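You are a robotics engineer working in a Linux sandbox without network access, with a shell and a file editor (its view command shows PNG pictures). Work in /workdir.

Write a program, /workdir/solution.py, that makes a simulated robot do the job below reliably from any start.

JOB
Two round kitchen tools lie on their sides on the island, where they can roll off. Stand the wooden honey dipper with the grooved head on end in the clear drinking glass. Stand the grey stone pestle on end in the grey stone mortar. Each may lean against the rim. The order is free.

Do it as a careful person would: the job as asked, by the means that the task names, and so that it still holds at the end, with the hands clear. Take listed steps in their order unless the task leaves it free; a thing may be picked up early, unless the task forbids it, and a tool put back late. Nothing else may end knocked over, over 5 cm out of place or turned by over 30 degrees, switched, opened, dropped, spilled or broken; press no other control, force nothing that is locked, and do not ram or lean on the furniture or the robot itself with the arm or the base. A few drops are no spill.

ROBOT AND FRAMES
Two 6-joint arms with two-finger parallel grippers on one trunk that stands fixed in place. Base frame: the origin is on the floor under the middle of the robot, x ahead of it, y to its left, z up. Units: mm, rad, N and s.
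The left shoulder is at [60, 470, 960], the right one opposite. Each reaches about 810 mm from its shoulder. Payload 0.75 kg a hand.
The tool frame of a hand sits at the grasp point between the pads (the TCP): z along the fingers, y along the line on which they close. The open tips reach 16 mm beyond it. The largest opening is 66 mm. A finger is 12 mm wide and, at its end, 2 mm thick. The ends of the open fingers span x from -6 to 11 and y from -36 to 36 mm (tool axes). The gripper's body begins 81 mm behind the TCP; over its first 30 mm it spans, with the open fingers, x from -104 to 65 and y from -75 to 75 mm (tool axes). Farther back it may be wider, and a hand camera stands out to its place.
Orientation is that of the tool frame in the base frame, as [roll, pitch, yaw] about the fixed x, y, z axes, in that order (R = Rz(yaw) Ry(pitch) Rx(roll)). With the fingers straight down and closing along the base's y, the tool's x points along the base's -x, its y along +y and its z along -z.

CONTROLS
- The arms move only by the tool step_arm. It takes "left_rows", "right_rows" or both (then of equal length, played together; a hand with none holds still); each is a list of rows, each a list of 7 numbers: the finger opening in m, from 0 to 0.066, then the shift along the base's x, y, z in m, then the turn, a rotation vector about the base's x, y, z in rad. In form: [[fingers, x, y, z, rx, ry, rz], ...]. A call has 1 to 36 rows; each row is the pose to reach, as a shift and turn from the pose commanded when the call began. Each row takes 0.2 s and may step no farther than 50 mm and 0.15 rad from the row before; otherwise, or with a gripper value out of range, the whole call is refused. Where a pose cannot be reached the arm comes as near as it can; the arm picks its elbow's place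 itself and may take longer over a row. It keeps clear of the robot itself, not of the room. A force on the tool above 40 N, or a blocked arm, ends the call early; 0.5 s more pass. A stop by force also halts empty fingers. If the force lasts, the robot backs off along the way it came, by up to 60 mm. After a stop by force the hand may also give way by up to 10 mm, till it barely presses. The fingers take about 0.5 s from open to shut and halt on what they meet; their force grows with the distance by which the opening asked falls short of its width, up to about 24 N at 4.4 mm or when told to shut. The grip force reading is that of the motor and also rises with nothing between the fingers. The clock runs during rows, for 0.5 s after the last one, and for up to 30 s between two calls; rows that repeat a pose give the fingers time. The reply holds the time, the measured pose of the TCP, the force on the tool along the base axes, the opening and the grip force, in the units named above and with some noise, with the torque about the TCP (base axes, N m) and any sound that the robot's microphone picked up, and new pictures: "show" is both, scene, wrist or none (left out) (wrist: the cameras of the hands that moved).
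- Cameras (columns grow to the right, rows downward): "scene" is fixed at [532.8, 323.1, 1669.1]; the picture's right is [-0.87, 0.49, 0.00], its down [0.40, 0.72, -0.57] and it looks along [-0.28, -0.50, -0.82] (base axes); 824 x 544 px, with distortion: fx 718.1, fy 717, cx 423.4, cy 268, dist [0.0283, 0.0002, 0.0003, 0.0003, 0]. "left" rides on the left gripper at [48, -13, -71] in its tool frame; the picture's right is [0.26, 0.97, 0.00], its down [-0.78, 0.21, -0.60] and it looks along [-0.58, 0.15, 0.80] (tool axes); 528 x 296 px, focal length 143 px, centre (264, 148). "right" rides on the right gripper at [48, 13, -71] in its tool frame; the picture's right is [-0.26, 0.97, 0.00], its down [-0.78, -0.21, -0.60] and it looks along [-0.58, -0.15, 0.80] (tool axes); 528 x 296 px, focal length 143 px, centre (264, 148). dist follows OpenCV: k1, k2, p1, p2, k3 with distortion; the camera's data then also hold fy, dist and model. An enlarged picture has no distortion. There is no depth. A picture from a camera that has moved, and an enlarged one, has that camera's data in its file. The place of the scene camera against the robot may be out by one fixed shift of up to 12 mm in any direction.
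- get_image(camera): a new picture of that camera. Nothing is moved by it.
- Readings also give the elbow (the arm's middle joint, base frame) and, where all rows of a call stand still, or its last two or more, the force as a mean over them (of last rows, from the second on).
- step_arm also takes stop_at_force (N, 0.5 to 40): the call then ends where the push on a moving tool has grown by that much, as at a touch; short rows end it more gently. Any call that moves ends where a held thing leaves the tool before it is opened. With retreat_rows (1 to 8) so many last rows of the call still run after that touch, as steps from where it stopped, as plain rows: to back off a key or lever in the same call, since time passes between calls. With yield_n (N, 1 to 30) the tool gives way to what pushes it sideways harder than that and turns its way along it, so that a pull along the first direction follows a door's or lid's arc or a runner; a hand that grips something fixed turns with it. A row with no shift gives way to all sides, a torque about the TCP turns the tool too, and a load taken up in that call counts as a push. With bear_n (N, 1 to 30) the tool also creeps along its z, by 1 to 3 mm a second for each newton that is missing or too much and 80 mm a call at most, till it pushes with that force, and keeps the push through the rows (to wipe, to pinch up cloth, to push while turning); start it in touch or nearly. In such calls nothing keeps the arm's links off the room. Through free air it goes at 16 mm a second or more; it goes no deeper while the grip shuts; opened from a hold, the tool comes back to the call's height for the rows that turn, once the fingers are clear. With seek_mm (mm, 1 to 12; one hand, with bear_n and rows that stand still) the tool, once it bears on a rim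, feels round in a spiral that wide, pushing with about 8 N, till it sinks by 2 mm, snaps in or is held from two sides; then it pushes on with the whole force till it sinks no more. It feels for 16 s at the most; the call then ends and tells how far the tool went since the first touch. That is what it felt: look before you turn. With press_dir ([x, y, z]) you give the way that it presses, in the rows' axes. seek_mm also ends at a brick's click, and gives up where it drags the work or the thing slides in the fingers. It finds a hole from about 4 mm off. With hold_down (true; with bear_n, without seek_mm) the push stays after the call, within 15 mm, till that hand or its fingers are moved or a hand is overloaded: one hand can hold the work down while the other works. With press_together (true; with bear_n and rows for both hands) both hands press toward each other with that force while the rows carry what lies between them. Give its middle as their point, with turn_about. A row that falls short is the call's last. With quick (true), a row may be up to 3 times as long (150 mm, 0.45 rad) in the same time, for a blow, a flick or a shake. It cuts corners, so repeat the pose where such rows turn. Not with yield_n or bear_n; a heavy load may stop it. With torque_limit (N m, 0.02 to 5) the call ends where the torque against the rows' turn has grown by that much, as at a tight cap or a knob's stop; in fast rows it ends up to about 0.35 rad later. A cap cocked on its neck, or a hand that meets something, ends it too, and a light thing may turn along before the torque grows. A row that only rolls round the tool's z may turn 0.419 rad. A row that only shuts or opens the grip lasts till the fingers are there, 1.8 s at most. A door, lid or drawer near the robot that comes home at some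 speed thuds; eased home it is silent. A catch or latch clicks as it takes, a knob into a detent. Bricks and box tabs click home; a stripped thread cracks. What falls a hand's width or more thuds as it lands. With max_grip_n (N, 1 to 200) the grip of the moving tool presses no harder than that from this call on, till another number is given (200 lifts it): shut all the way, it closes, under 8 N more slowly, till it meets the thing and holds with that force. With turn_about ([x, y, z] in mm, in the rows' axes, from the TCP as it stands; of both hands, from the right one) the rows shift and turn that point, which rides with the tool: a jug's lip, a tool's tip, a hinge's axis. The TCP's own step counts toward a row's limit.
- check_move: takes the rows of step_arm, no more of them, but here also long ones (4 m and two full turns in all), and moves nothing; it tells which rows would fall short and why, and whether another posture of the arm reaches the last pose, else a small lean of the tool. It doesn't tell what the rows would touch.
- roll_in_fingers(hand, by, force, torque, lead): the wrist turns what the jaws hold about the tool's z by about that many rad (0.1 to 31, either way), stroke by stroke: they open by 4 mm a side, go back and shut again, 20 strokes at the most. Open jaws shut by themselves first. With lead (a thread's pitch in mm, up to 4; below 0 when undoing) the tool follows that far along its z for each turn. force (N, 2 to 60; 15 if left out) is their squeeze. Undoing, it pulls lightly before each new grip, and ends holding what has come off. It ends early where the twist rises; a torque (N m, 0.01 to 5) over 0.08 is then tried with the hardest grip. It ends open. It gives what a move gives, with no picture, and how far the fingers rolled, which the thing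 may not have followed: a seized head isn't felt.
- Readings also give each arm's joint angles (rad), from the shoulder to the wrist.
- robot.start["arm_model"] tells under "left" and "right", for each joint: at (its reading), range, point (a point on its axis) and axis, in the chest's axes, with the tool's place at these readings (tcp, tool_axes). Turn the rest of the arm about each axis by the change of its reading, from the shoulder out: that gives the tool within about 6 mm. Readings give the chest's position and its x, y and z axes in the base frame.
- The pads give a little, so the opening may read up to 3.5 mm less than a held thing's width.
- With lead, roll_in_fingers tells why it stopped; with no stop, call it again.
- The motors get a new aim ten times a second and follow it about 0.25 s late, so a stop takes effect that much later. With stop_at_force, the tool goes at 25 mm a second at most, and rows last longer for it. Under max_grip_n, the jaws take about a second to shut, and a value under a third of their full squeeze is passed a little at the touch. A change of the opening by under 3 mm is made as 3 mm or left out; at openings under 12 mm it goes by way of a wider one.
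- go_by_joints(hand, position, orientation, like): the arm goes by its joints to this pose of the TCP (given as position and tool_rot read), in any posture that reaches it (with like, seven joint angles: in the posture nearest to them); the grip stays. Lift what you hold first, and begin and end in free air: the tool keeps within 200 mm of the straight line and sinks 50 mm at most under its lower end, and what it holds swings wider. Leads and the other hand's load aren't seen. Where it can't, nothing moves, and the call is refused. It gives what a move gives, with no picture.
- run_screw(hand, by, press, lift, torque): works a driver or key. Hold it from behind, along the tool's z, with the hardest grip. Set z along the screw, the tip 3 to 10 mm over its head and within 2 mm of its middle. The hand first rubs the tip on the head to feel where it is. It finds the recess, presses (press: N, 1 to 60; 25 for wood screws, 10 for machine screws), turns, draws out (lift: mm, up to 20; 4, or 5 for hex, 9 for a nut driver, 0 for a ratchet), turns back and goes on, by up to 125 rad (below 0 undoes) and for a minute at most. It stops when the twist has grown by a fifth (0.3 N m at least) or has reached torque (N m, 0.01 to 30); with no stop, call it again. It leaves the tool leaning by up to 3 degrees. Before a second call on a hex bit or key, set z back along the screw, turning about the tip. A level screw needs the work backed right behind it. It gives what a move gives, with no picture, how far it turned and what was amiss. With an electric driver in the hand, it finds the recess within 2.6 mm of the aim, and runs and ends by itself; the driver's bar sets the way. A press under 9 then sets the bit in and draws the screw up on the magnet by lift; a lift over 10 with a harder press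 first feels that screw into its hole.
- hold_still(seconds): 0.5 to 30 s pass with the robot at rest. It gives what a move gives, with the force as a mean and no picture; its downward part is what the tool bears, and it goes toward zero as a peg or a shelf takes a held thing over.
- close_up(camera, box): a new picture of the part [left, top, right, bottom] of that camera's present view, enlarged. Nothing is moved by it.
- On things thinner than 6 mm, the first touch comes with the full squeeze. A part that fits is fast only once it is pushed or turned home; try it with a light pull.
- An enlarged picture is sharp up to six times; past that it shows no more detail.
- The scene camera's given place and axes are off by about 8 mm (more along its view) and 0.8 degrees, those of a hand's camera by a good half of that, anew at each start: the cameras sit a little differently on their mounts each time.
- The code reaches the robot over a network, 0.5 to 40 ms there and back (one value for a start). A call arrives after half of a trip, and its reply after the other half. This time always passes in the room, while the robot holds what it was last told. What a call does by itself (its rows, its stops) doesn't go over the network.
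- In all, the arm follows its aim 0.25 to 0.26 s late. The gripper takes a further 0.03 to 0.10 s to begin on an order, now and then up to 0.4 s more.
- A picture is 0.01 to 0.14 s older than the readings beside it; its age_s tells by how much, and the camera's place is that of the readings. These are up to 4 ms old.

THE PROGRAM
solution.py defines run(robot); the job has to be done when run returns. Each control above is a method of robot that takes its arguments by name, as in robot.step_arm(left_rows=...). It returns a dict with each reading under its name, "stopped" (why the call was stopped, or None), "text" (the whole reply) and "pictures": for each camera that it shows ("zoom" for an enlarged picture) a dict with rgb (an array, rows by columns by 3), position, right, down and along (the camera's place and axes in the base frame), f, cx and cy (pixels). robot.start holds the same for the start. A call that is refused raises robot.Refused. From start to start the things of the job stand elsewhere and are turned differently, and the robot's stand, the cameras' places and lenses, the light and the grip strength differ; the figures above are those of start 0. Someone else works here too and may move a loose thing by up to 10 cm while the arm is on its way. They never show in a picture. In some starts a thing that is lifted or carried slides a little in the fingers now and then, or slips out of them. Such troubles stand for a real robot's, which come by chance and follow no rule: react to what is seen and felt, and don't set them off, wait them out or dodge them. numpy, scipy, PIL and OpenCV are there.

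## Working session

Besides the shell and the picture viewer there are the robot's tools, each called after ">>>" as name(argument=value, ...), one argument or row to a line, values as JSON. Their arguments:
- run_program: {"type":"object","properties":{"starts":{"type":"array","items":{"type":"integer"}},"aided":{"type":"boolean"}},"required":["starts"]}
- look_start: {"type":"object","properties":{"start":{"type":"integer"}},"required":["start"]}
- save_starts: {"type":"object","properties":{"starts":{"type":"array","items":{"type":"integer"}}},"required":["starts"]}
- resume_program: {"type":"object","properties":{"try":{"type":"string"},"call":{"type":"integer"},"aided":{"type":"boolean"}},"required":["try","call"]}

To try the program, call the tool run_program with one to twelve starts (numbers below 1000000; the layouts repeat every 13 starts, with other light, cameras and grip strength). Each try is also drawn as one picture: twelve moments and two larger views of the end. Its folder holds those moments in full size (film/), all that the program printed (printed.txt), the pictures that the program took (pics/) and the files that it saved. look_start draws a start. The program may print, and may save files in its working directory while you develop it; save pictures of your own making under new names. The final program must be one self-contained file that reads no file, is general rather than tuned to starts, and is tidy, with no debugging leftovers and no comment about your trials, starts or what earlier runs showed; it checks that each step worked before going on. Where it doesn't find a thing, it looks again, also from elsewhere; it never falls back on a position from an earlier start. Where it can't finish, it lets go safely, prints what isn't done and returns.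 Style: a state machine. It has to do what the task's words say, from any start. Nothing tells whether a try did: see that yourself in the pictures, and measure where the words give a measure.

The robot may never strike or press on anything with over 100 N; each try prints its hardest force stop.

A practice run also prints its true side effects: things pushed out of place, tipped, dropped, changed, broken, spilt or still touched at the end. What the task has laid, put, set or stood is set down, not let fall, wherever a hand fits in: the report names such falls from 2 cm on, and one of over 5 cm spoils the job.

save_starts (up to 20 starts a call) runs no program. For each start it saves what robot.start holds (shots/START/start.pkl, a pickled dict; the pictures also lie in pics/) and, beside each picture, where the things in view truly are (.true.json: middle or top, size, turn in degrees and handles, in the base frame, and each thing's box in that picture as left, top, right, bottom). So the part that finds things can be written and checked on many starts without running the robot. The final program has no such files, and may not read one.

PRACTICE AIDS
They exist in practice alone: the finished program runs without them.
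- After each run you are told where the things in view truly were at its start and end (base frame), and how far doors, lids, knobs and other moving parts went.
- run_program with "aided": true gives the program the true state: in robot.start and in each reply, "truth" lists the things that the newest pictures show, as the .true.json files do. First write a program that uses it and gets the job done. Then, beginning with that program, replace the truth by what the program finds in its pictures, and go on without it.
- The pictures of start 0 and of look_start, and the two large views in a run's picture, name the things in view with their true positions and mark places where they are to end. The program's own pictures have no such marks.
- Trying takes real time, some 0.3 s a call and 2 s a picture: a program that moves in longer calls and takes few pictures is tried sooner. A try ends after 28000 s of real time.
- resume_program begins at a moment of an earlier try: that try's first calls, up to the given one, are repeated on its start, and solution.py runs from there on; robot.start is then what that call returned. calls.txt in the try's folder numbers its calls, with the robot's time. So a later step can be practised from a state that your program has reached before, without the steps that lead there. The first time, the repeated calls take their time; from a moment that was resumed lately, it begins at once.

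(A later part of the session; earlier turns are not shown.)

View /workdir/pics/g0.png

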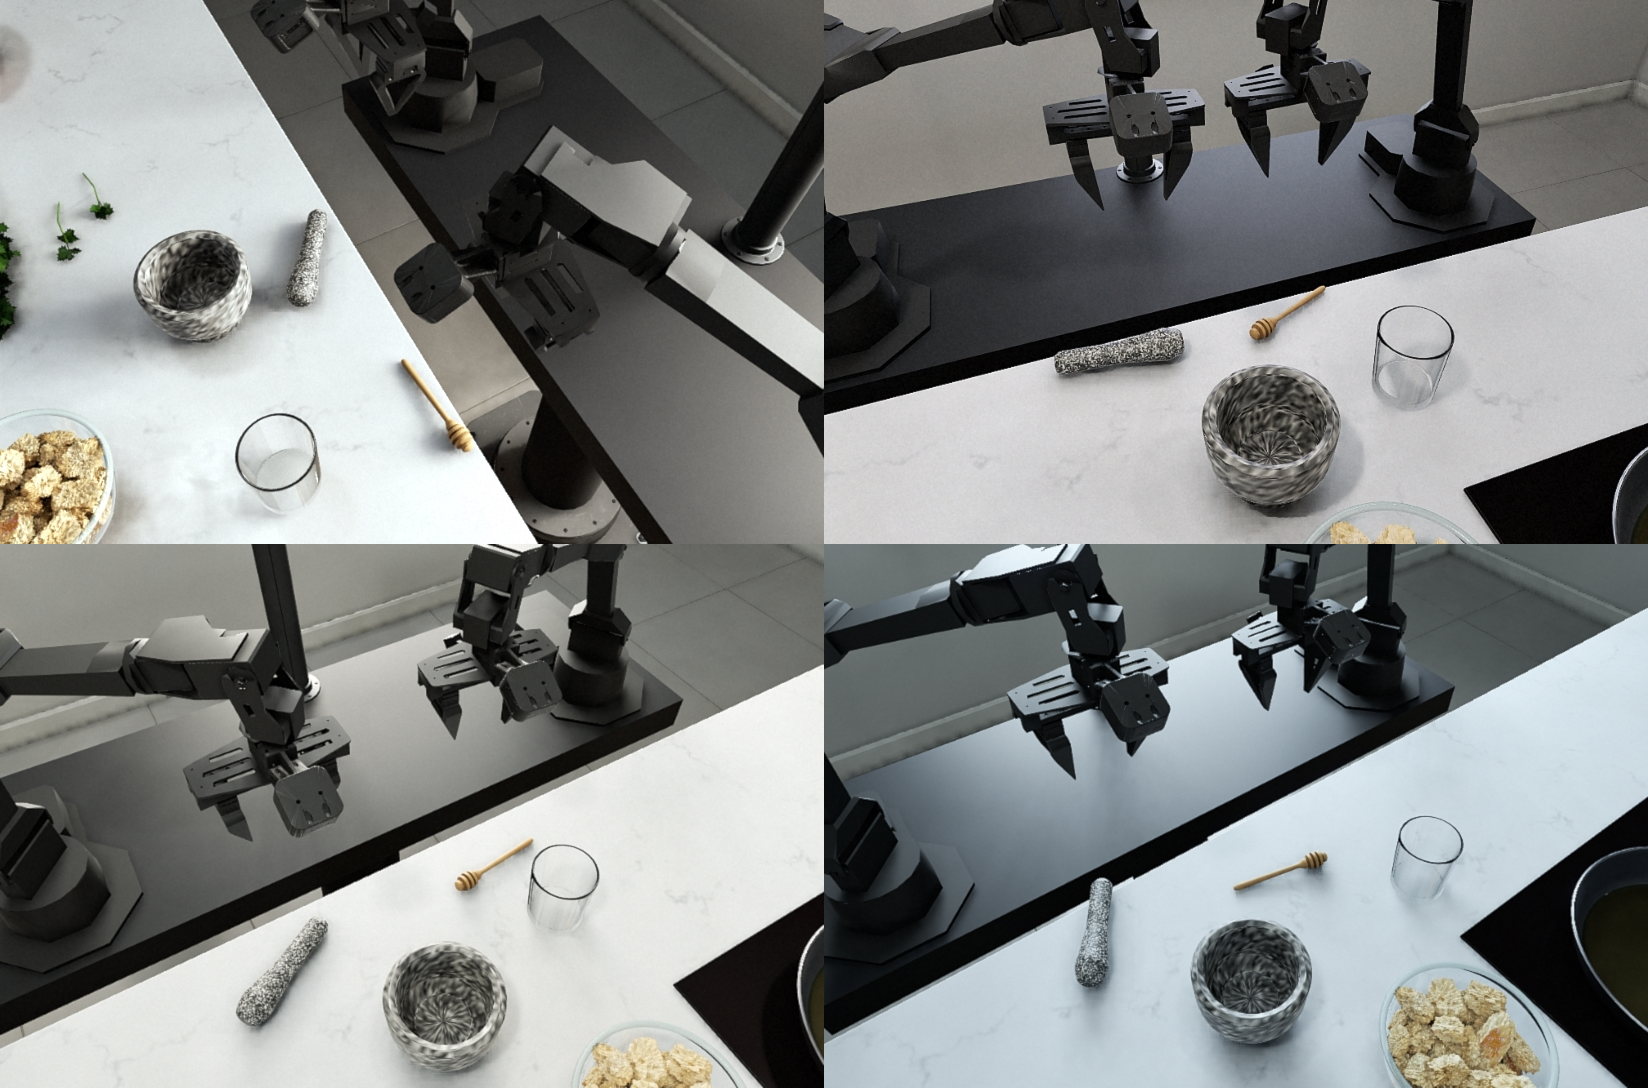

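View /workdir/pics/g1.png

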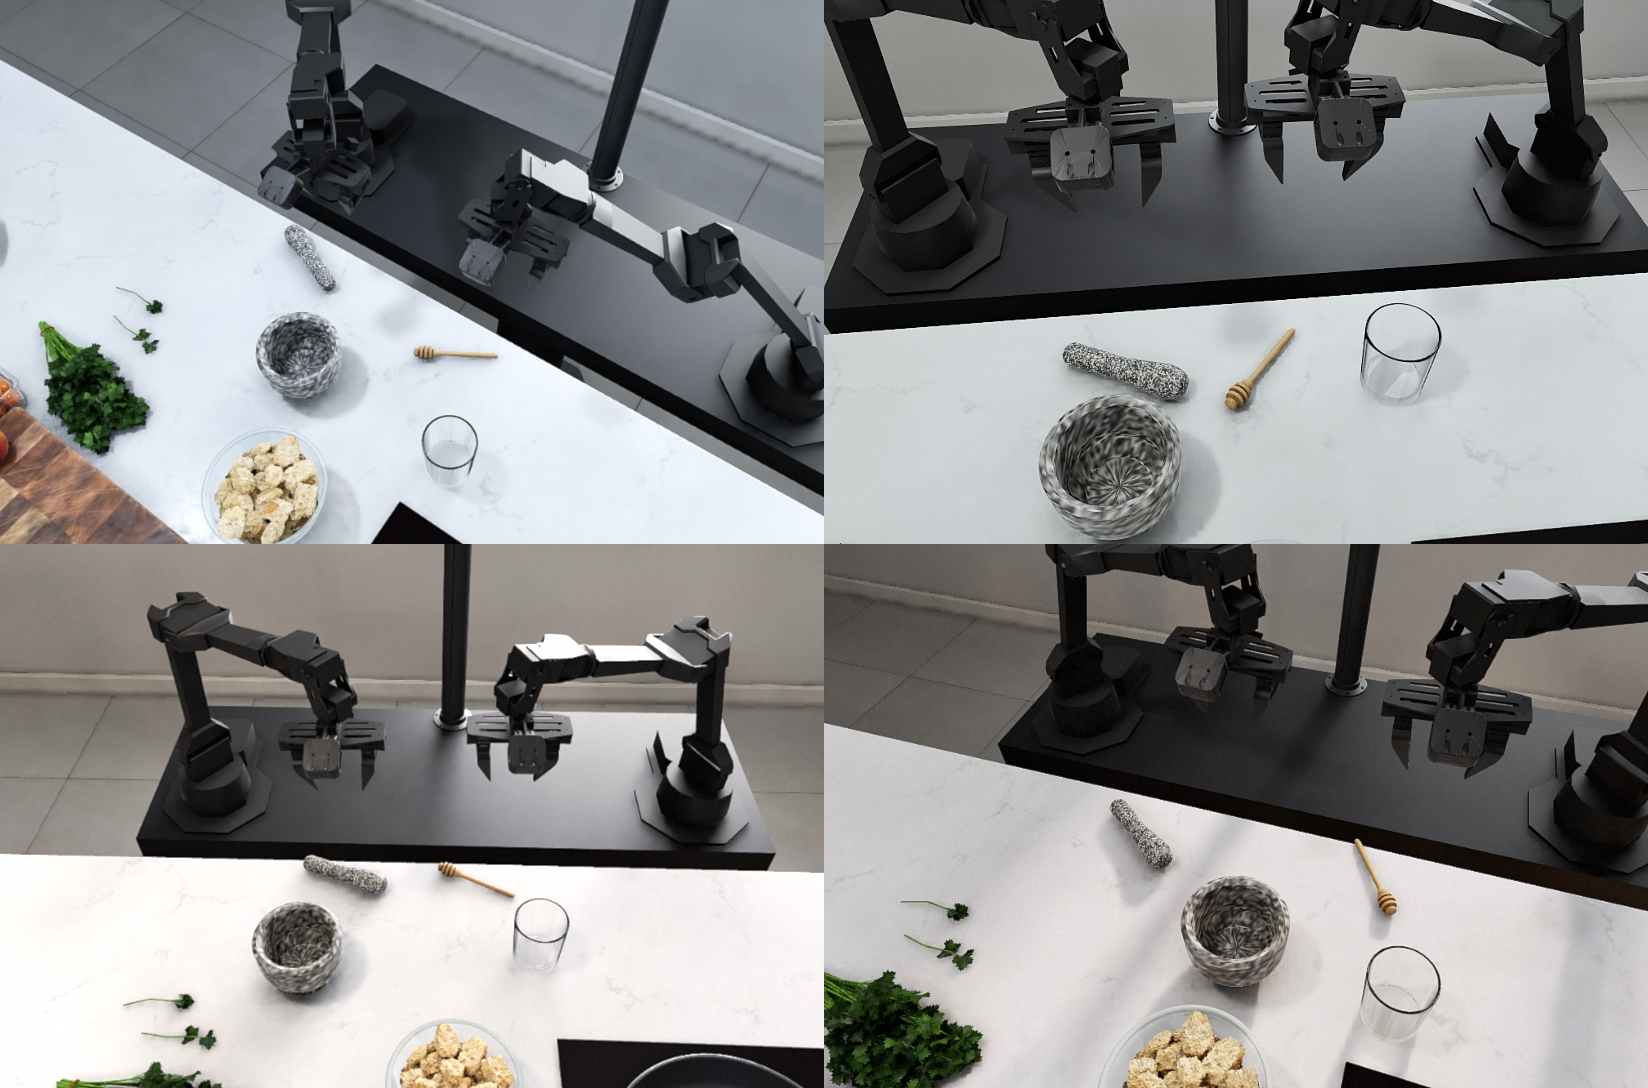

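View /workdir/pics/g2.png

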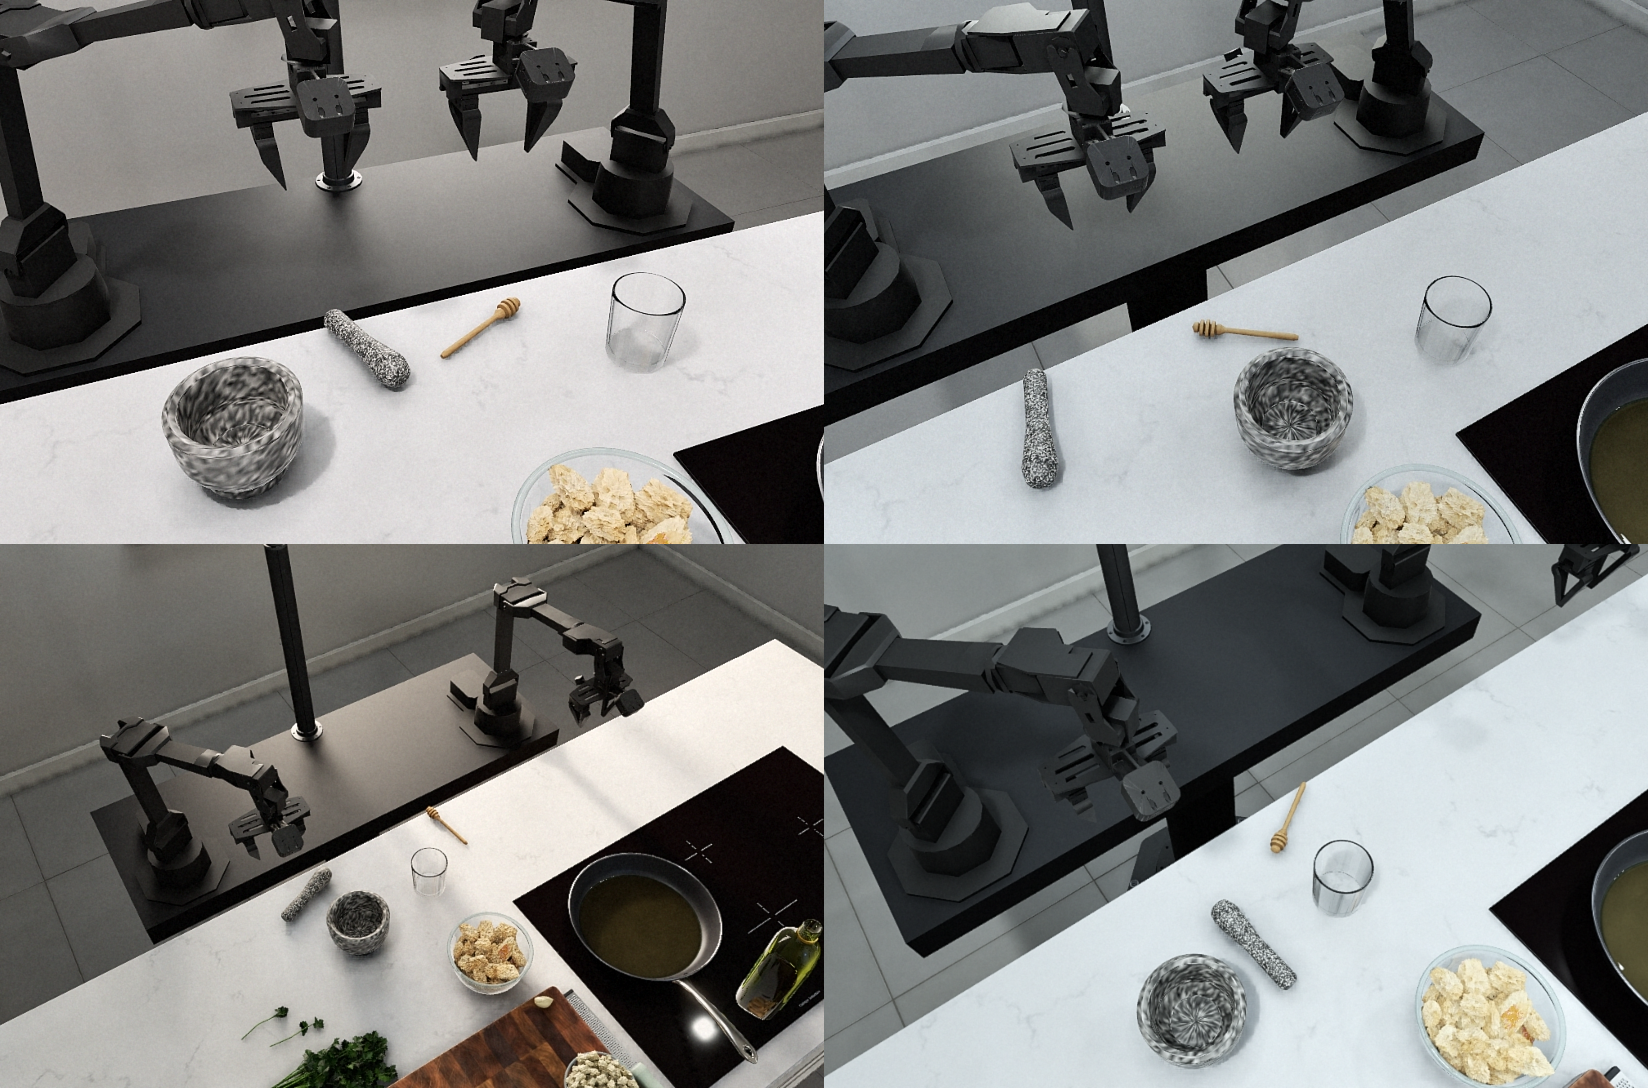

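```bash
cd /workdir; cat > solution.py <<'E'
import pickle, numpy as np, time
def run(robot):
    log=[]
    def rec(tag,r):
        log.append((tag,r)); return r
    s=robot.start
    print(s['truth'] if 'truth' in s else None)
    print([m for m in dir(robot) if not m.startswith('_')])
    r=rec('z1',robot.close_up(camera='scene',box=[380,330,520,470])); print(r['text'],r.keys(),{k:(v if k!='rgb' else v.shape) for k,v in r['pictures']['zoom'].items()})
    r=rec('z2',robot.close_up(camera='scene',box=[240,190,380,330]))
    r=rec('z3',robot.close_up(camera='scene',box=[120,215,260,355]))
    r=rec('z4',robot.close_up(camera='scene',box=[210,395,350,535]))
    r=rec('z5',robot.close_up(camera='left',box=[0,0,528,296]));print({k:(v if k!='rgb' else v.shape) for k,v in r['pictures']['zoom'].items()})
    r=rec('z6',robot.close_up(camera='left',box=[164,60,364,200]));print({k:(v if k!='rgb' else v.shape) for k,v in r['pictures']['zoom'].items()})
    rows=[[0.066,0.02*i,0,-0.02*i,0,0,0] for i in range(1,5)]
    r=rec('m',robot.step_arm(left_rows=rows,right_rows=rows,show='both'));print(r['text'])
    r=robot.hold_still(seconds=1);print(r['text'])
    r=robot.check_move(left_rows=[[0.066,0.1,0,0,0,-1.0,0],[0.066,0.6,0,0,0,-1.0,0]]);print(r)
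    r=rec('m2',robot.step_arm(left_rows=[[0,0,0,0,0,0,0]],right_rows=[[0.03,0,0,0,0,0,0]],show='both'));print(r['text'])
    pickle.dump(log,open('log.pkl','wb'))
E
```

```text
(no output)
```

>>> run_program(
  starts=[0],
  aided=true,
)

```text
start 0: the program ran to its end; ended at 4 s after 10 calls; force stops 0; side effects: none; picture: runs/002_start0/film.png
truly, at the start (base frame, mm): honey dipper middle [346.0, 33.0, 912.0], turned 94.0 degrees; tumbler top [529.0, 34.0, 912.0], turned -7.0 degrees; pestle middle [391.0, -225.0, 919.0], turned 57.0 degrees; mortar top [535.0, -214.0, 924.0], turned -172.0 degrees; tumbler middle [529.0, 34.0, 946.0], turned -7.0 degrees; mortar middle [535.0, -214.0, 945.0], turned -172.0 degrees
truly, at the end (base frame, mm): honey dipper middle [346.0, 33.0, 912.0], turned 94.0 degrees; tumbler top [529.0, 34.0, 912.0], turned -7.0 degrees; pestle middle [391.0, -225.0, 919.0], turned 57.0 degrees; mortar top [535.0, -214.0, 924.0], turned -172.0 degrees; tumbler middle [529.0, 34.0, 946.0], turned -7.0 degrees; mortar middle [535.0, -214.0, 945.0], turned -172.0 degrees; piece of bread middle [705.0, -16.0, 950.0]; piece of bread middle [699.0, -41.0, 950.0]; piece of bread middle [699.0, -55.0, 980.0]; piece of bread middle [714.0, -24.0, 974.0]; parsley sprig middle [612.0, -478.0, 909.0], turned 94.0 degrees; piece of bread middle [733.0, 1.0, 956.0]; piece of bread middle [741.0, 8.0, 977.0]; piece of bread middle [709.0, -85.0, 953.0]; piece of bread middle [714.0, -92.0, 971.0]; parsley sprig middle [662.0, -435.0, 909.0], turned 86.0 degrees
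18.0, 948.0], [699.0, -26.0, 948.0]], 'top_z': 968.0}, {'name': 'piece of bread', 'centre': [699.0, -41.0, 950.0], 'corners': [[706.0, -25.0, 952.0], [693.0, -28.0, 950.0], [686.0, -45.0, 952.0], [706.0, -55.0, 948.0]], 'top_z': 965.0}, {'name': 'piece of bread', 'centre': [699.0, -55.0, 980.0], 'corners': [[716.0, -63.0, 980.0], [705.0, -39.0, 977.0], [684.0, -50.0, 980.0], [688.0, -69.0, 987.0]], 'top_z': 994.0}, {'name': 'piece of bread', 'centre': [714.0, -24.0, 974.0], 'corners': [[735.0, -31.0, 968.0], [724.0, -8.0, 973.0], [696.0, -12.0, 979.0], [714.0, -45.0, 964.0]], 'top_z': 985.0}, {'name': 'parsley sprig', 'centre': [612.0, -478.0, 909.0], 'size': [107.0, 30.0, 17.0], 'yaw': 94.0, 'tilt': 0, 'foot_top_z': [900.0, 917.0]}, {'name': 'piece of bread', 'centre': [733.0, 1.0, 956.0], 'corners': [[752.0, 10.0, 948.0], [739.0, 20.0, 948.0], [713.0, 1.0, 964.0], [733.0, -22.0, 964.0]], 'top_z': 971.0}, {'name': 'piece of bread', 'centre': [741.0, 8.0, 977.0], 'corners': [[764.0, 5.0, 973.0], [742.0, 27.0, 976.0], [721.0, 15.0, 980.0], [729.0, -12.0, 978.0]], 'top_z': 989.0}, {'name': 'piece of bread', 'centre': [709.0, -85.0, 953.0], 'corners': [[718.0, -83.0, 954.0], [714.0, -75.0, 950.0], [702.0, -84.0, 945.0], [705.0, -93.0, 954.0]], 'top_z': 964.0}, {'name': 'piece of bread', 'centre': [714.0, -92.0, 971.0], 'corners': [[726.0, -102.0, 966.0], [723.0, -87.0, 976.0], [706.0, -85.0, 970.0], [710.0, -101.0, 965.0]], 'top_z': 980.0}, {'name': 'parsley sprig', 'centre': [662.0, -435.0, 909.0], 'size': [113.0, 34.0, 17.0], 'yaw': 86.0, 'tilt': 0, 'foot_top_z': [900.0, 917.0]}], 'pictures': {}}
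time_s: 4.1
left_position: [361.2, 71.0, 1037.4]
left_tool_rot: [-3.14, -0.002, -3.141]
left_force: [2.9, -3.7, 6.5]
left_mean force: [-1.36, 0.65, 3.63]
left_torque: [0.36, 0.14, 0.05]
left_opening: 0.0
left_grip_force: 16.7
left_joint angles: [0.923, 0.534, 0.0, 0.873, 0.002, 1.735, 0.923]
left_elbow: [183.0, 307.1, 1187.9]
right_position: [357.7, -219.8, 1086.2]
right_tool_rot: [3.14, 0.0, 3.142]
right_force: [3.1, 1.2, 5.7]
right_mean force: [1.52, 1.4, 6.04]
right_torque: [-0.09, 0.31, 0.02]
right_opening: 30.1
right_grip_force: 0.1
right_joint angles: [0.698, 0.105, 0.0, 1.354, 0.002, 1.682, 0.698]
right_elbow: [129.0, -412.1, 1251.9]
left joints allow a turn about the tool's z of: [3.84, -2.094]
right joints allow a turn about the tool's z of: [2.269, -3.665]
chest position: [-0.0, -0.1, 960.2]
chest axes: [[1.0, 0.0, 0.0], [0.0, 1.0, 0.0], [0.0, 0.0, 1.0]]
```

```bash
cd /workdir; ls -R runs/002_start0; cut -c1-600 runs/002_start0/printed.txt | grep -v "^left_\|^right_\|^chest" ; grep position runs/002_start0/printed.txt | cut -c1-100; cat runs/002_start0/calls.txt | cut -c1-200
```

```text
runs/002_start0:
calls.txt
film
film.png
log.pkl
pics
printed.txt
solution.py

runs/002_start0/film:
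00_0s.png
01_0s.png
02_1s.png
03_1s.png
04_1s.png
05_1s.png
06_4s.png
07_4s.png
08_4s.png
09_4s.png
10_4s.png
11_4s.png

runs/002_start0/pics:
000_left.json
000_left.png
000_right.json
000_right.png
000_scene.json
000_scene.png
001_zoom.json
001_zoom.png
002_zoom.json
002_zoom.png
003_zoom.json
003_zoom.png
004_zoom.json
004_zoom.png
005_zoom.json
005_zoom.png
006_zoom.json
006_zoom.png
007_left.json
007_left.png
007_right.json
007_right.png
007_scene.json
007_scene.png
010_left.json
010_left.png
010_right.json
010_right.png
010_scene.json
010_scene.png
[{'name': 'honey dipper', 'centre': [346.0, 33.0, 912.0], 'size': [140.0, 24.0, 24.0], 'yaw': 94.0, 'tilt': 0, 'foot_top_z': [900.0, 924.0]}, {'name': 'tumbler', 'top': [529.0, 34.0, 912.0], 'size': [49.0, 49.0], 'yaw': -7.0}, {'name': 'pestle', 'centre': [391.0, -225.0, 919.0], 'size': [151.0, 39.0, 39.0], 'yaw': 57.0, 'tilt': 0, 'foot_top_z': [900.0, 939.0], 'handles': [[374.0, -250.0, 916.0]]}, {'name': 'mortar', 'top': [535.0, -214.0, 924.0], 'size': [56.0, 56.0], 'yaw': -172.0}, {'name': 'tumbler', 'centre': [529.0, 34.0, 946.0], 'size': [80.0, 78.0, 92.0], 'yaw': -7.0, 'tilt': 0, 'foot_t
['Refused', 'start']
3.88 times; it has an f, cx and cy of its own dict_keys(['stopped', 'text', '3.88 times; it has an f, cx and cy of its own', 'truth', 'pictures']) {'position': array([ 532.8,  323.1, 1669.1]), 'right': array([-0.8737,  0.4865,  0.    ]), 'down': array([ 0.3992,  0.7169, -0.5715]), 'along': array([-0.278 , -0.4994, -0.8206]), 'f': 2788.4, 'cx': 308.8, 'cy': -240.8, 'age_s': 0.099, 'rgb': (543, 824, 3)}
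{'position': array([ 234.5,   56. , 1180.7]), 'right': array([-0.2552,  0.9669,  0.009 ]), 'down': array([0.7792, 0.2002, 0.5941]), 'along': array([ 0.5725,  0.1586, -0.8044]), 'f': 143.3, 'cx': 264.0, 'cy': 148.0, 'age_s': 0.024, 'rgb': (296, 528, 3)}
{'position': array([ 234.5,   56. , 1180.7]), 'right': array([-0.2552,  0.9669,  0.009 ]), 'down': array([0.7792, 0.2002, 0.5941]), 'along': array([ 0.5725,  0.1586, -0.8044]), 'f': 302.9, 'cx': 264.0, 'cy': 186.1, 'age_s': 0.044, 'rgb': (296, 528, 3)}
time_s: 1.5
left joints allow a turn about the tool's z of: [3.84, -2.094]
right joints allow a turn about the tool's z of: [2.269, -3.665]
time_s: 3.0
{'stopped': None, 'text': 'left hand would fall short: row 2 (row 2: the arm is stretched; short by 310.0 mm and 0.0 rad; no clear posture reaches the last pose from here)', 'left hand would fall short': 'row 2 (row 2: the arm is stretched; short by 310.0 mm and 0.0 rad; no clear posture reaches the last pose from here)', 'truth': [{'name': 'honey dipper', 'centre': [346.0, 33.0, 912.0], 'size': [140.0, 24.0, 24.0], 'yaw': 94.0, 'tilt': 0, 'foot_top_z': [900.0, 924.0]}, {'name': 'tumbler', 'top': [529.0, 34.0, 912.0], 'size': [49.0, 49.0], 'yaw': -7.0}, {'name': 'pestle', 'centre': [391.0, -22
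time_s: 4.1
left joints allow a turn about the tool's z of: [3.84, -2.094]
right joints allow a turn about the tool's z of: [2.269, -3.665]
3.88 times; it has an f, cx and cy of its own dict_keys(['stopped', 'text', '3.88 times; it has an f
{'position': array([ 234.5,   56. , 1180.7]), 'right': array([-0.2552,  0.9669,  0.009 ]), 'down': a
{'position': array([ 234.5,   56. , 1180.7]), 'right': array([-0.2552,  0.9669,  0.009 ]), 'down': a
left_position: [359.1, 71.7, 1038.7]
right_position: [356.2, -220.0, 1089.3]
chest position: [-0.0, -0.1, 960.2]
left_position: [359.9, 71.5, 1037.8]
right_position: [357.0, -220.0, 1087.6]
chest position: [-0.0, -0.1, 960.2]
left_position: [361.2, 71.0, 1037.4]
right_position: [357.7, -219.8, 1086.2]
chest position: [-0.0, -0.1, 960.2]
1 0.0 s close_up
2 0.1 s close_up
3 0.1 s close_up
4 0.1 s close_up
5 0.1 s close_up
6 0.2 s close_up
7 1.5 s step_arm
8 3.0 s hold_still
9 3.0 s check_move
10 4.1 s step_arm
```

```bash
cd /workdir; cat > mont.py <<'E'
import sys,cv2,numpy as np
def mont(ims,cols,out,w=None):
    ims=[cv2.imread(i) if isinstance(i,str) else i for i in ims]
    if w: ims=[cv2.resize(i,(w,int(i.shape[0]*w/i.shape[1])),interpolation=cv2.INTER_AREA if w<i.shape[1] else cv2.INTER_CUBIC) for i in ims]
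    H=max(i.shape[0] for i in ims);W=max(i.shape[1] for i in ims)
    rows=(len(ims)+cols-1)//cols
    g=np.zeros((rows*H,cols*W,3),np.uint8)
    for k,i in enumerate(ims):
        g[k//cols*H:k//cols*H+i.shape[0],k%cols*W:k%cols*W+i.shape[1]]=i
    cv2.imwrite(out,g)
if __name__=='__main__':
    mont(sys.argv[4:],int(sys.argv[2]),sys.argv[1],int(sys.argv[3]) or None)
E
P=runs/002_start0/pics; python3 mont.py pics/a.png 2 700 $P/00[1-4]_zoom.png; python3 mont.py pics/b.png 2 0 $P/00[56]_zoom.png $P/007_left.png $P/007_right.png $P/010_left.png $P/010_right.png
```

```text
(no output)
```

View /workdir/pics/a.png

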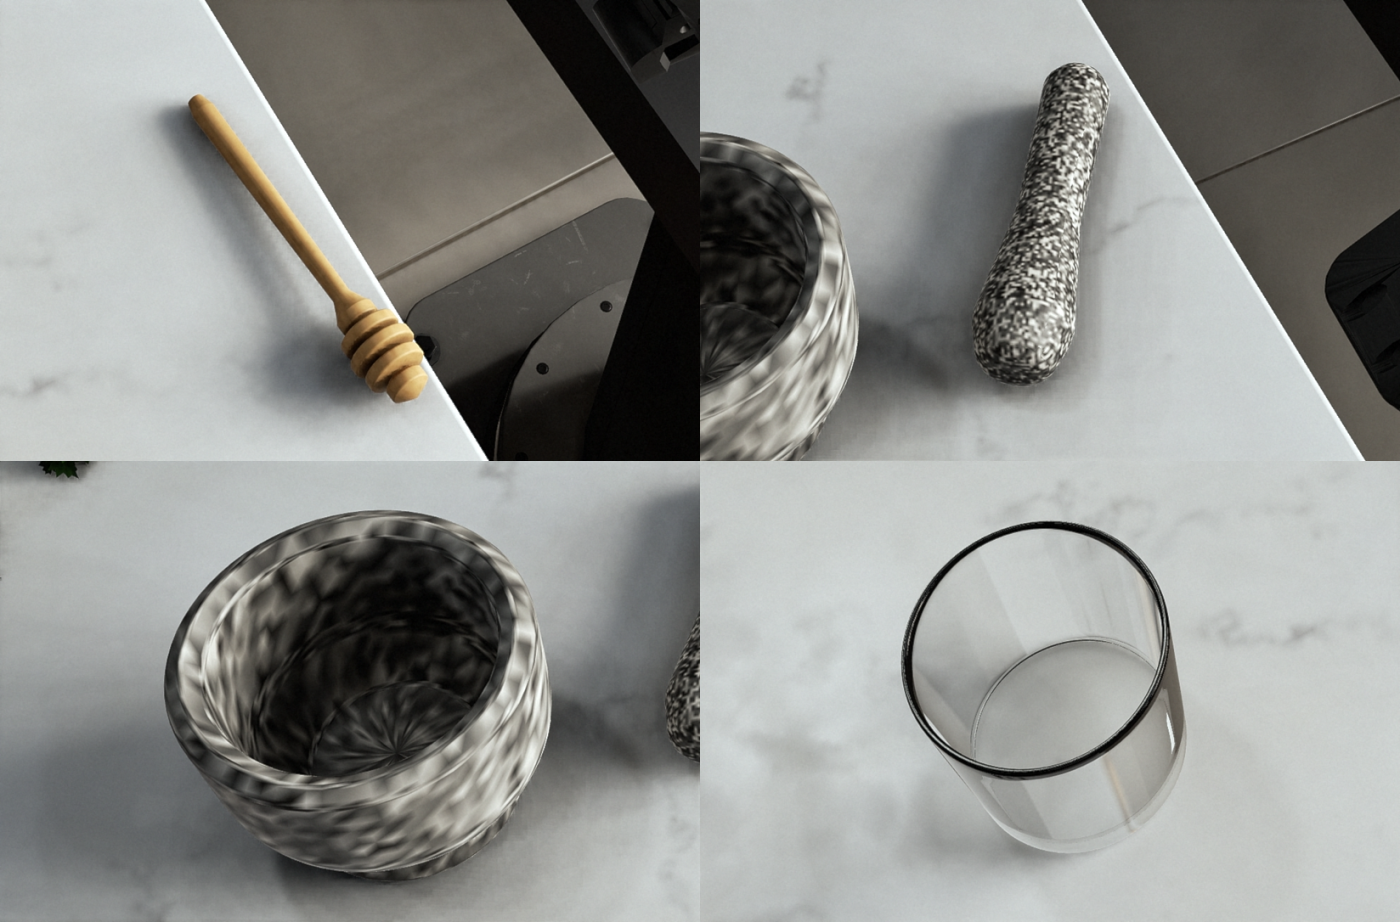

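View /workdir/pics/b.png

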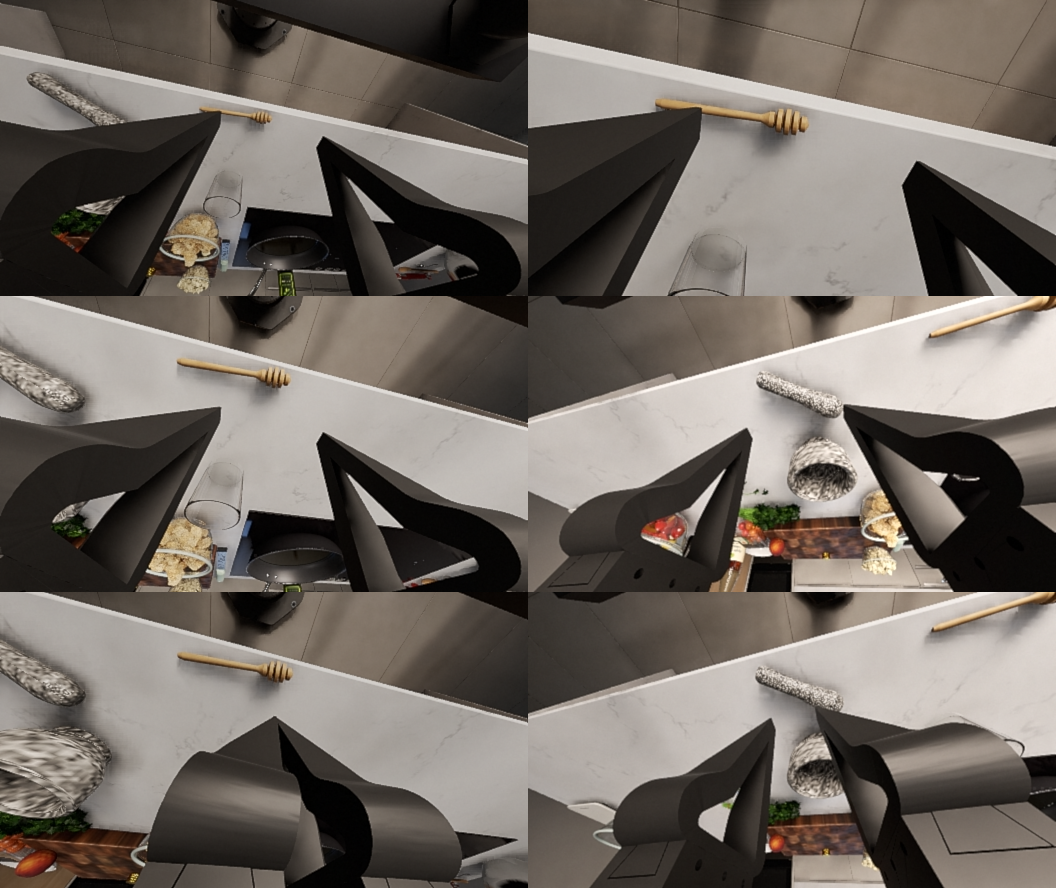

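```bash
cd /workdir; mkdir -p dev; cat > dev/kin.py <<'E'
import pickle, time
import numpy as np, cv2
from scipy.spatial.transform import Rotation as Rot
UP=np.array([0,0,1.])
def unit(v): return np.asarray(v,float)/np.linalg.norm(v)
def rot(axis,a): return Rot.from_rotvec(unit(axis)*a).as_matrix()
def Rx(a): return rot([1,0,0],a)
def Ry(a): return rot([0,1,0],a)
def Rz(a): return rot([0,0,1],a)
SH={'left':np.array([60,470,960.]),'right':np.array([60,-470,960.])}
L1,L2,L3,OFF=305.9,300.,199.7,0.1974
LO=np.array([-3.054,-1.815,0.035,-3.054,-1.83,-3.054]);HI=np.array([3.054,1.221,3.106,3.054,2.199,3.054])
T0=Ry(np.pi/2)
def fk(h,q):
    B=Rz(q[0]); F=B@Ry(q[1]+q[2]-np.pi/2)
    e=SH[h]+B@Ry(q[1]+OFF)@[0,0,L1]; w=e+F@[L2,0,0]
    R=F@Rx(q[3])@Ry(q[4])@Rx(q[5])@T0
    return w+R[:,2]*L3,R
def ik(h,p,R):
    w=p-R[:,2]*L3-SH[h]; r=np.hypot(w[0],w[1]); d=np.hypot(r,w[2])
    if d>L1+L2-1: return None
    q0=np.arctan2(w[1],w[0]); el=np.arctan2(w[2],r)
    a1=np.arccos((L1**2+d*d-L2**2)/(2*L1*d)); a2=np.arccos((L2**2+d*d-L1**2)/(2*L2*d))
    q1=np.pi/2-el-a1-OFF; q2=np.pi/2-(el-a2)-q1
    M=(Rz(q0)@Ry(q1+q2-np.pi/2)).T@R@T0.T
    return np.array([q0,q1,q2,np.arctan2(M[1,0],-M[2,0]),np.arccos(np.clip(M[0,0],-1,1)),np.arctan2(M[0,1],M[0,2])])
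def joints(h,j):
    s=-1 if h=='left' else 1
    return np.array([s*j[0],j[1],j[3],s*j[4],j[5],s*j[6]])
def down(yaw): return np.array([[np.cos(yaw),np.sin(yaw),0],[np.sin(yaw),-np.cos(yaw),0],[0,0,-1]]).T
class Bot:
    def __init__(s,robot):
        s.r=robot; s.st=dict(robot.start); s.log=[]; s.grip={'left':.066,'right':.066}; s.truth=robot.start.get('truth')
    def call(s,name,**kw):
        r=getattr(s.r,name)(**kw)
        s.st.update({k:v for k,v in r.items() if k!='pictures'})
        s.log.append((name,{k:v for k,v in kw.items()},{k:v for k,v in r.items() if k not in('pictures','text')}))
        if r.get('stopped'): print('STOP',r['stopped'])
        return r
    def pose(s,h): return np.array(s.st[h+'_position']),Rot.from_euler('xyz',s.st[h+'_tool_rot']).as_matrix()
    def q(s,h): return joints(h,s.st[h+'_joint angles'])
    def play(s,h,poses,grip=None,**kw):
        if grip is not None: s.grip[h]=grip
        p0,R0=s.pose(h)
        for i in range(0,len(poses),36):
            rows=[[s.grip[h],*((p-p0)/1000),*Rot.from_matrix(R@R0.T).as_rotvec()] for p,R in poses[i:i+36]]
            r=s.call('step_arm',**{h+'_rows':[[float(x) for x in w] for w in rows]},**kw)
            p0,R0=poses[i:i+36][-1]
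            if r['stopped']: break
        return r
    def line(s,h,p,R=None,step=20,turn=.1,**kw):
        p0,R0=s.pose(h); R=R0 if R is None else R; p=np.array(p,float)
        v=Rot.from_matrix(R@R0.T).as_rotvec()
        n=max(1,int(np.ceil(max(np.linalg.norm(p-p0)/step,np.linalg.norm(v)/turn))))
        return s.play(h,[(p0+(p-p0)*t,Rot.from_rotvec(v*t).as_matrix()@R0) for t in np.arange(1,n+1)/n],**kw)
    def swing(s,h,p,R,**kw):
        qa=s.q(h); qb=ik(h,np.array(p,float),R); assert qb is not None and (qb>LO).all() and (qb<HI).all(),qb
        pa,Ra=s.pose(h); qa2=ik(h,pa,Ra); qa2=qa+(qa2-qa+np.pi)%(2*np.pi)-np.pi
        fine=[fk(h,qa2+(qb-qa2)*t) for t in np.linspace(0,1,61)]
        m=max(max(np.linalg.norm(a[0]-b[0])/35,np.linalg.norm(Rot.from_matrix(a[1]@b[1].T).as_rotvec())/.13) for a,b in zip(fine,fine[1:]))
        n=int(np.ceil(m*60))
        R_=np.array
        return s.play(h,[fk(h,qa2+(qb-qa2)*t) for t in np.arange(1,n+1)/n],**kw)
    def show(s,h,tag=''):
        st=s.st; print(tag,st['time_s'],h,st[h+'_position'],st[h+'_tool_rot'],'F',st[h+'_force'],'open',st[h+'_opening'],st[h+'_grip_force'])
    def zoom(s,cam,P,half):
        c=s.call('get_image',camera=cam)['pictures'][cam] if cam!='scene' else s.r.start['pictures']['scene']
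        d=np.array(P)-c['position']; z=d@c['along']; u=c['cx']+c['f']*(d@c['right'])/z; v=c['cy']+c['f']*(d@c['down'])/z; k=half*c['f']/z
        H,W=c['rgb'].shape[:2]
        return s.call('close_up',camera=cam,box=[int(max(0,u-k)),int(max(0,v-k)),int(min(W,u+k)),int(min(H,v+k))])
    def thing(s,n):
        for t in s.st['truth']:
            if t['name']==n and 'centre' in t: return t
    def save(s): pickle.dump(s.log,open('log.pkl','wb'))
E
cat > dev/e1.py <<'E'
def run(robot):
    b=Bot(robot)
    for h in SH:
        print(np.round(b.q(h),3),np.round(ik(h,*b.pose(h)),3),np.round(fk(h,b.q(h))[0]-b.pose(h)[0],1))
    b.swing('left',[330,330,1130],down(np.pi)); b.show('left')
    c=robot.start['pictures']['scene']
    P=np.array([400,-130,1180.])
    v=unit(P-c['position'])
    # side view, then +x view
    z=unit(np.cross(v,UP)); z*=np.sign(z[1]); y=v; x=np.cross(y,z)
    if x[2]>0: x,y=-x,-y
    R=np.array([x,y,z]).T
    print(ik('right',P,R))
    b.swing('right',P,R); b.show('right')
    b.zoom('scene',P-z*90,150)
    R2=R@Rz(np.pi/2*0.999); 
    if R2[:,0]@v>0: R2=R@Rz(-np.pi/2)
    b.swing('right',P,R2); b.show('right')
    b.zoom('scene',P-z*90,150)
    b.line('right',P,R2,grip=0.02)
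    b.zoom('scene',P-z*90,150)
    b.swing('right',P,R@Rz(0.6)); b.show('right')
    b.zoom('scene',P-z*90,150)
    b.save()
E
cat dev/kin.py dev/e1.py > solution.py
```

```text
(no output)
```

>>> run_program(
  starts=[5],
  aided=true,
)

```text
start 5: the program ran to its end; ended at 25 s after 10 calls; force stops 0; side effects: none; picture: runs/003_start5/film.png
truly, at the start (base frame, mm): honey dipper middle [385.0, -18.0, 912.0], turned -40.0 degrees; tumbler top [414.0, 127.0, 912.0], turned -53.0 degrees; pestle middle [379.0, -175.0, 919.0], turned 64.0 degrees; mortar top [526.0, -177.0, 924.0], turned 5.0 degrees; tumbler middle [414.0, 127.0, 946.0], turned -53.0 degrees; mortar middle [526.0, -177.0, 945.0], turned 5.0 degrees; piece of bread middle [649.0, -55.0, 980.0]; piece of bread middle [673.0, -75.0, 968.0]; piece of bread middle [664.0, -24.0, 974.0]; piece of bread middle [687.0, -49.0, 981.0]; parsley sprig middle [562.0, -478.0, 909.0], turned 94.0 degrees; piece of bread middle [702.0, -95.0, 968.0]; piece of bread middle [691.0, 8.0, 977.0]; piece of bread middle [716.0, -80.0, 982.0]; parsley sprig middle [612.0, -435.0, 909.0], turned 86.0 degrees
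truly, at the end (base frame, mm): honey dipper middle [385.0, -18.0, 912.0], turned -40.0 degrees; pestle middle [379.0, -175.0, 919.0], turned 64.0 degrees; mortar top [526.0, -177.0, 924.0], turned 5.0 degrees; mortar middle [526.0, -177.0, 945.0], turned 5.0 degrees; tumbler middle [414.0, 127.0, 946.0], turned -53.0 degrees; piece of bread middle [649.0, -55.0, 980.0]; piece of bread middle [664.0, -24.0, 974.0]; piece of bread middle [687.0, -49.0, 981.0]; piece of bread middle [702.0, -95.0, 968.0]; piece of bread middle [716.0, -80.0, 982.0]; piece of bread middle [691.0, 8.0, 977.0]; piece of bread middle [721.0, -16.0, 977.0]; glass bowl of bread middle [706.0, -46.0, 946.0], turned -90.0 degrees; piece of bread middle [743.0, -65.0, 975.0]; piece of bread middle [749.0, -37.0, 964.0]; piece of bread middle [768.0, -49.0, 991.0]
[-1.08   0.576  0.55  -0.     2.032 -1.077] [-1.08   0.574  0.551 -0.     2.031 -1.078] [ 0.  -0.  -0.5]
[0.873 0.127 1.239 0.    1.785 0.871] [ 8.740e-01  1.250e-01  1.243e+00 -1.000e-03  1.783e+00  8.720e-01] [0.5 0.2 0.3]
 2.5 left [332.6, 329.3, 1133.7] [-3.138, -0.016, -3.138] F [10.1, -6.0, 9.7] open 65.9 0.1
[ 0.37462271  0.11648139  1.69309226  1.63831611  1.30041592 -2.55029936]
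 8.7 right [398.0, -129.5, 1183.7] [-1.594, 0.845, 0.11] F [1.4, 0.1, 5.2] open 65.9 0.1
 17.1 right [401.5, -130.9, 1178.2] [-1.571, -0.738, 0.115] F [-4.4, -0.1, 2.4] open 65.9 0.1
 24.8 right [402.9, -128.1, 1172.3] [-1.875, 1.462, -0.21] F [16.3, 4.8, 0.8] open 20.3 0.0
```

```bash
cd /workdir; P=runs/003_start5/pics; python3 mont.py pics/a.png 2 0 $P/*_zoom.png; cat runs/003_start5/calls.txt
```

```text
1 2.5 s step_arm
2 8.7 s step_arm
3 8.7 s close_up
4 16.4 s step_arm
5 17.1 s step_arm
6 17.1 s close_up
7 17.9 s step_arm
8 17.9 s close_up
9 24.8 s step_arm
10 24.8 s close_up
```

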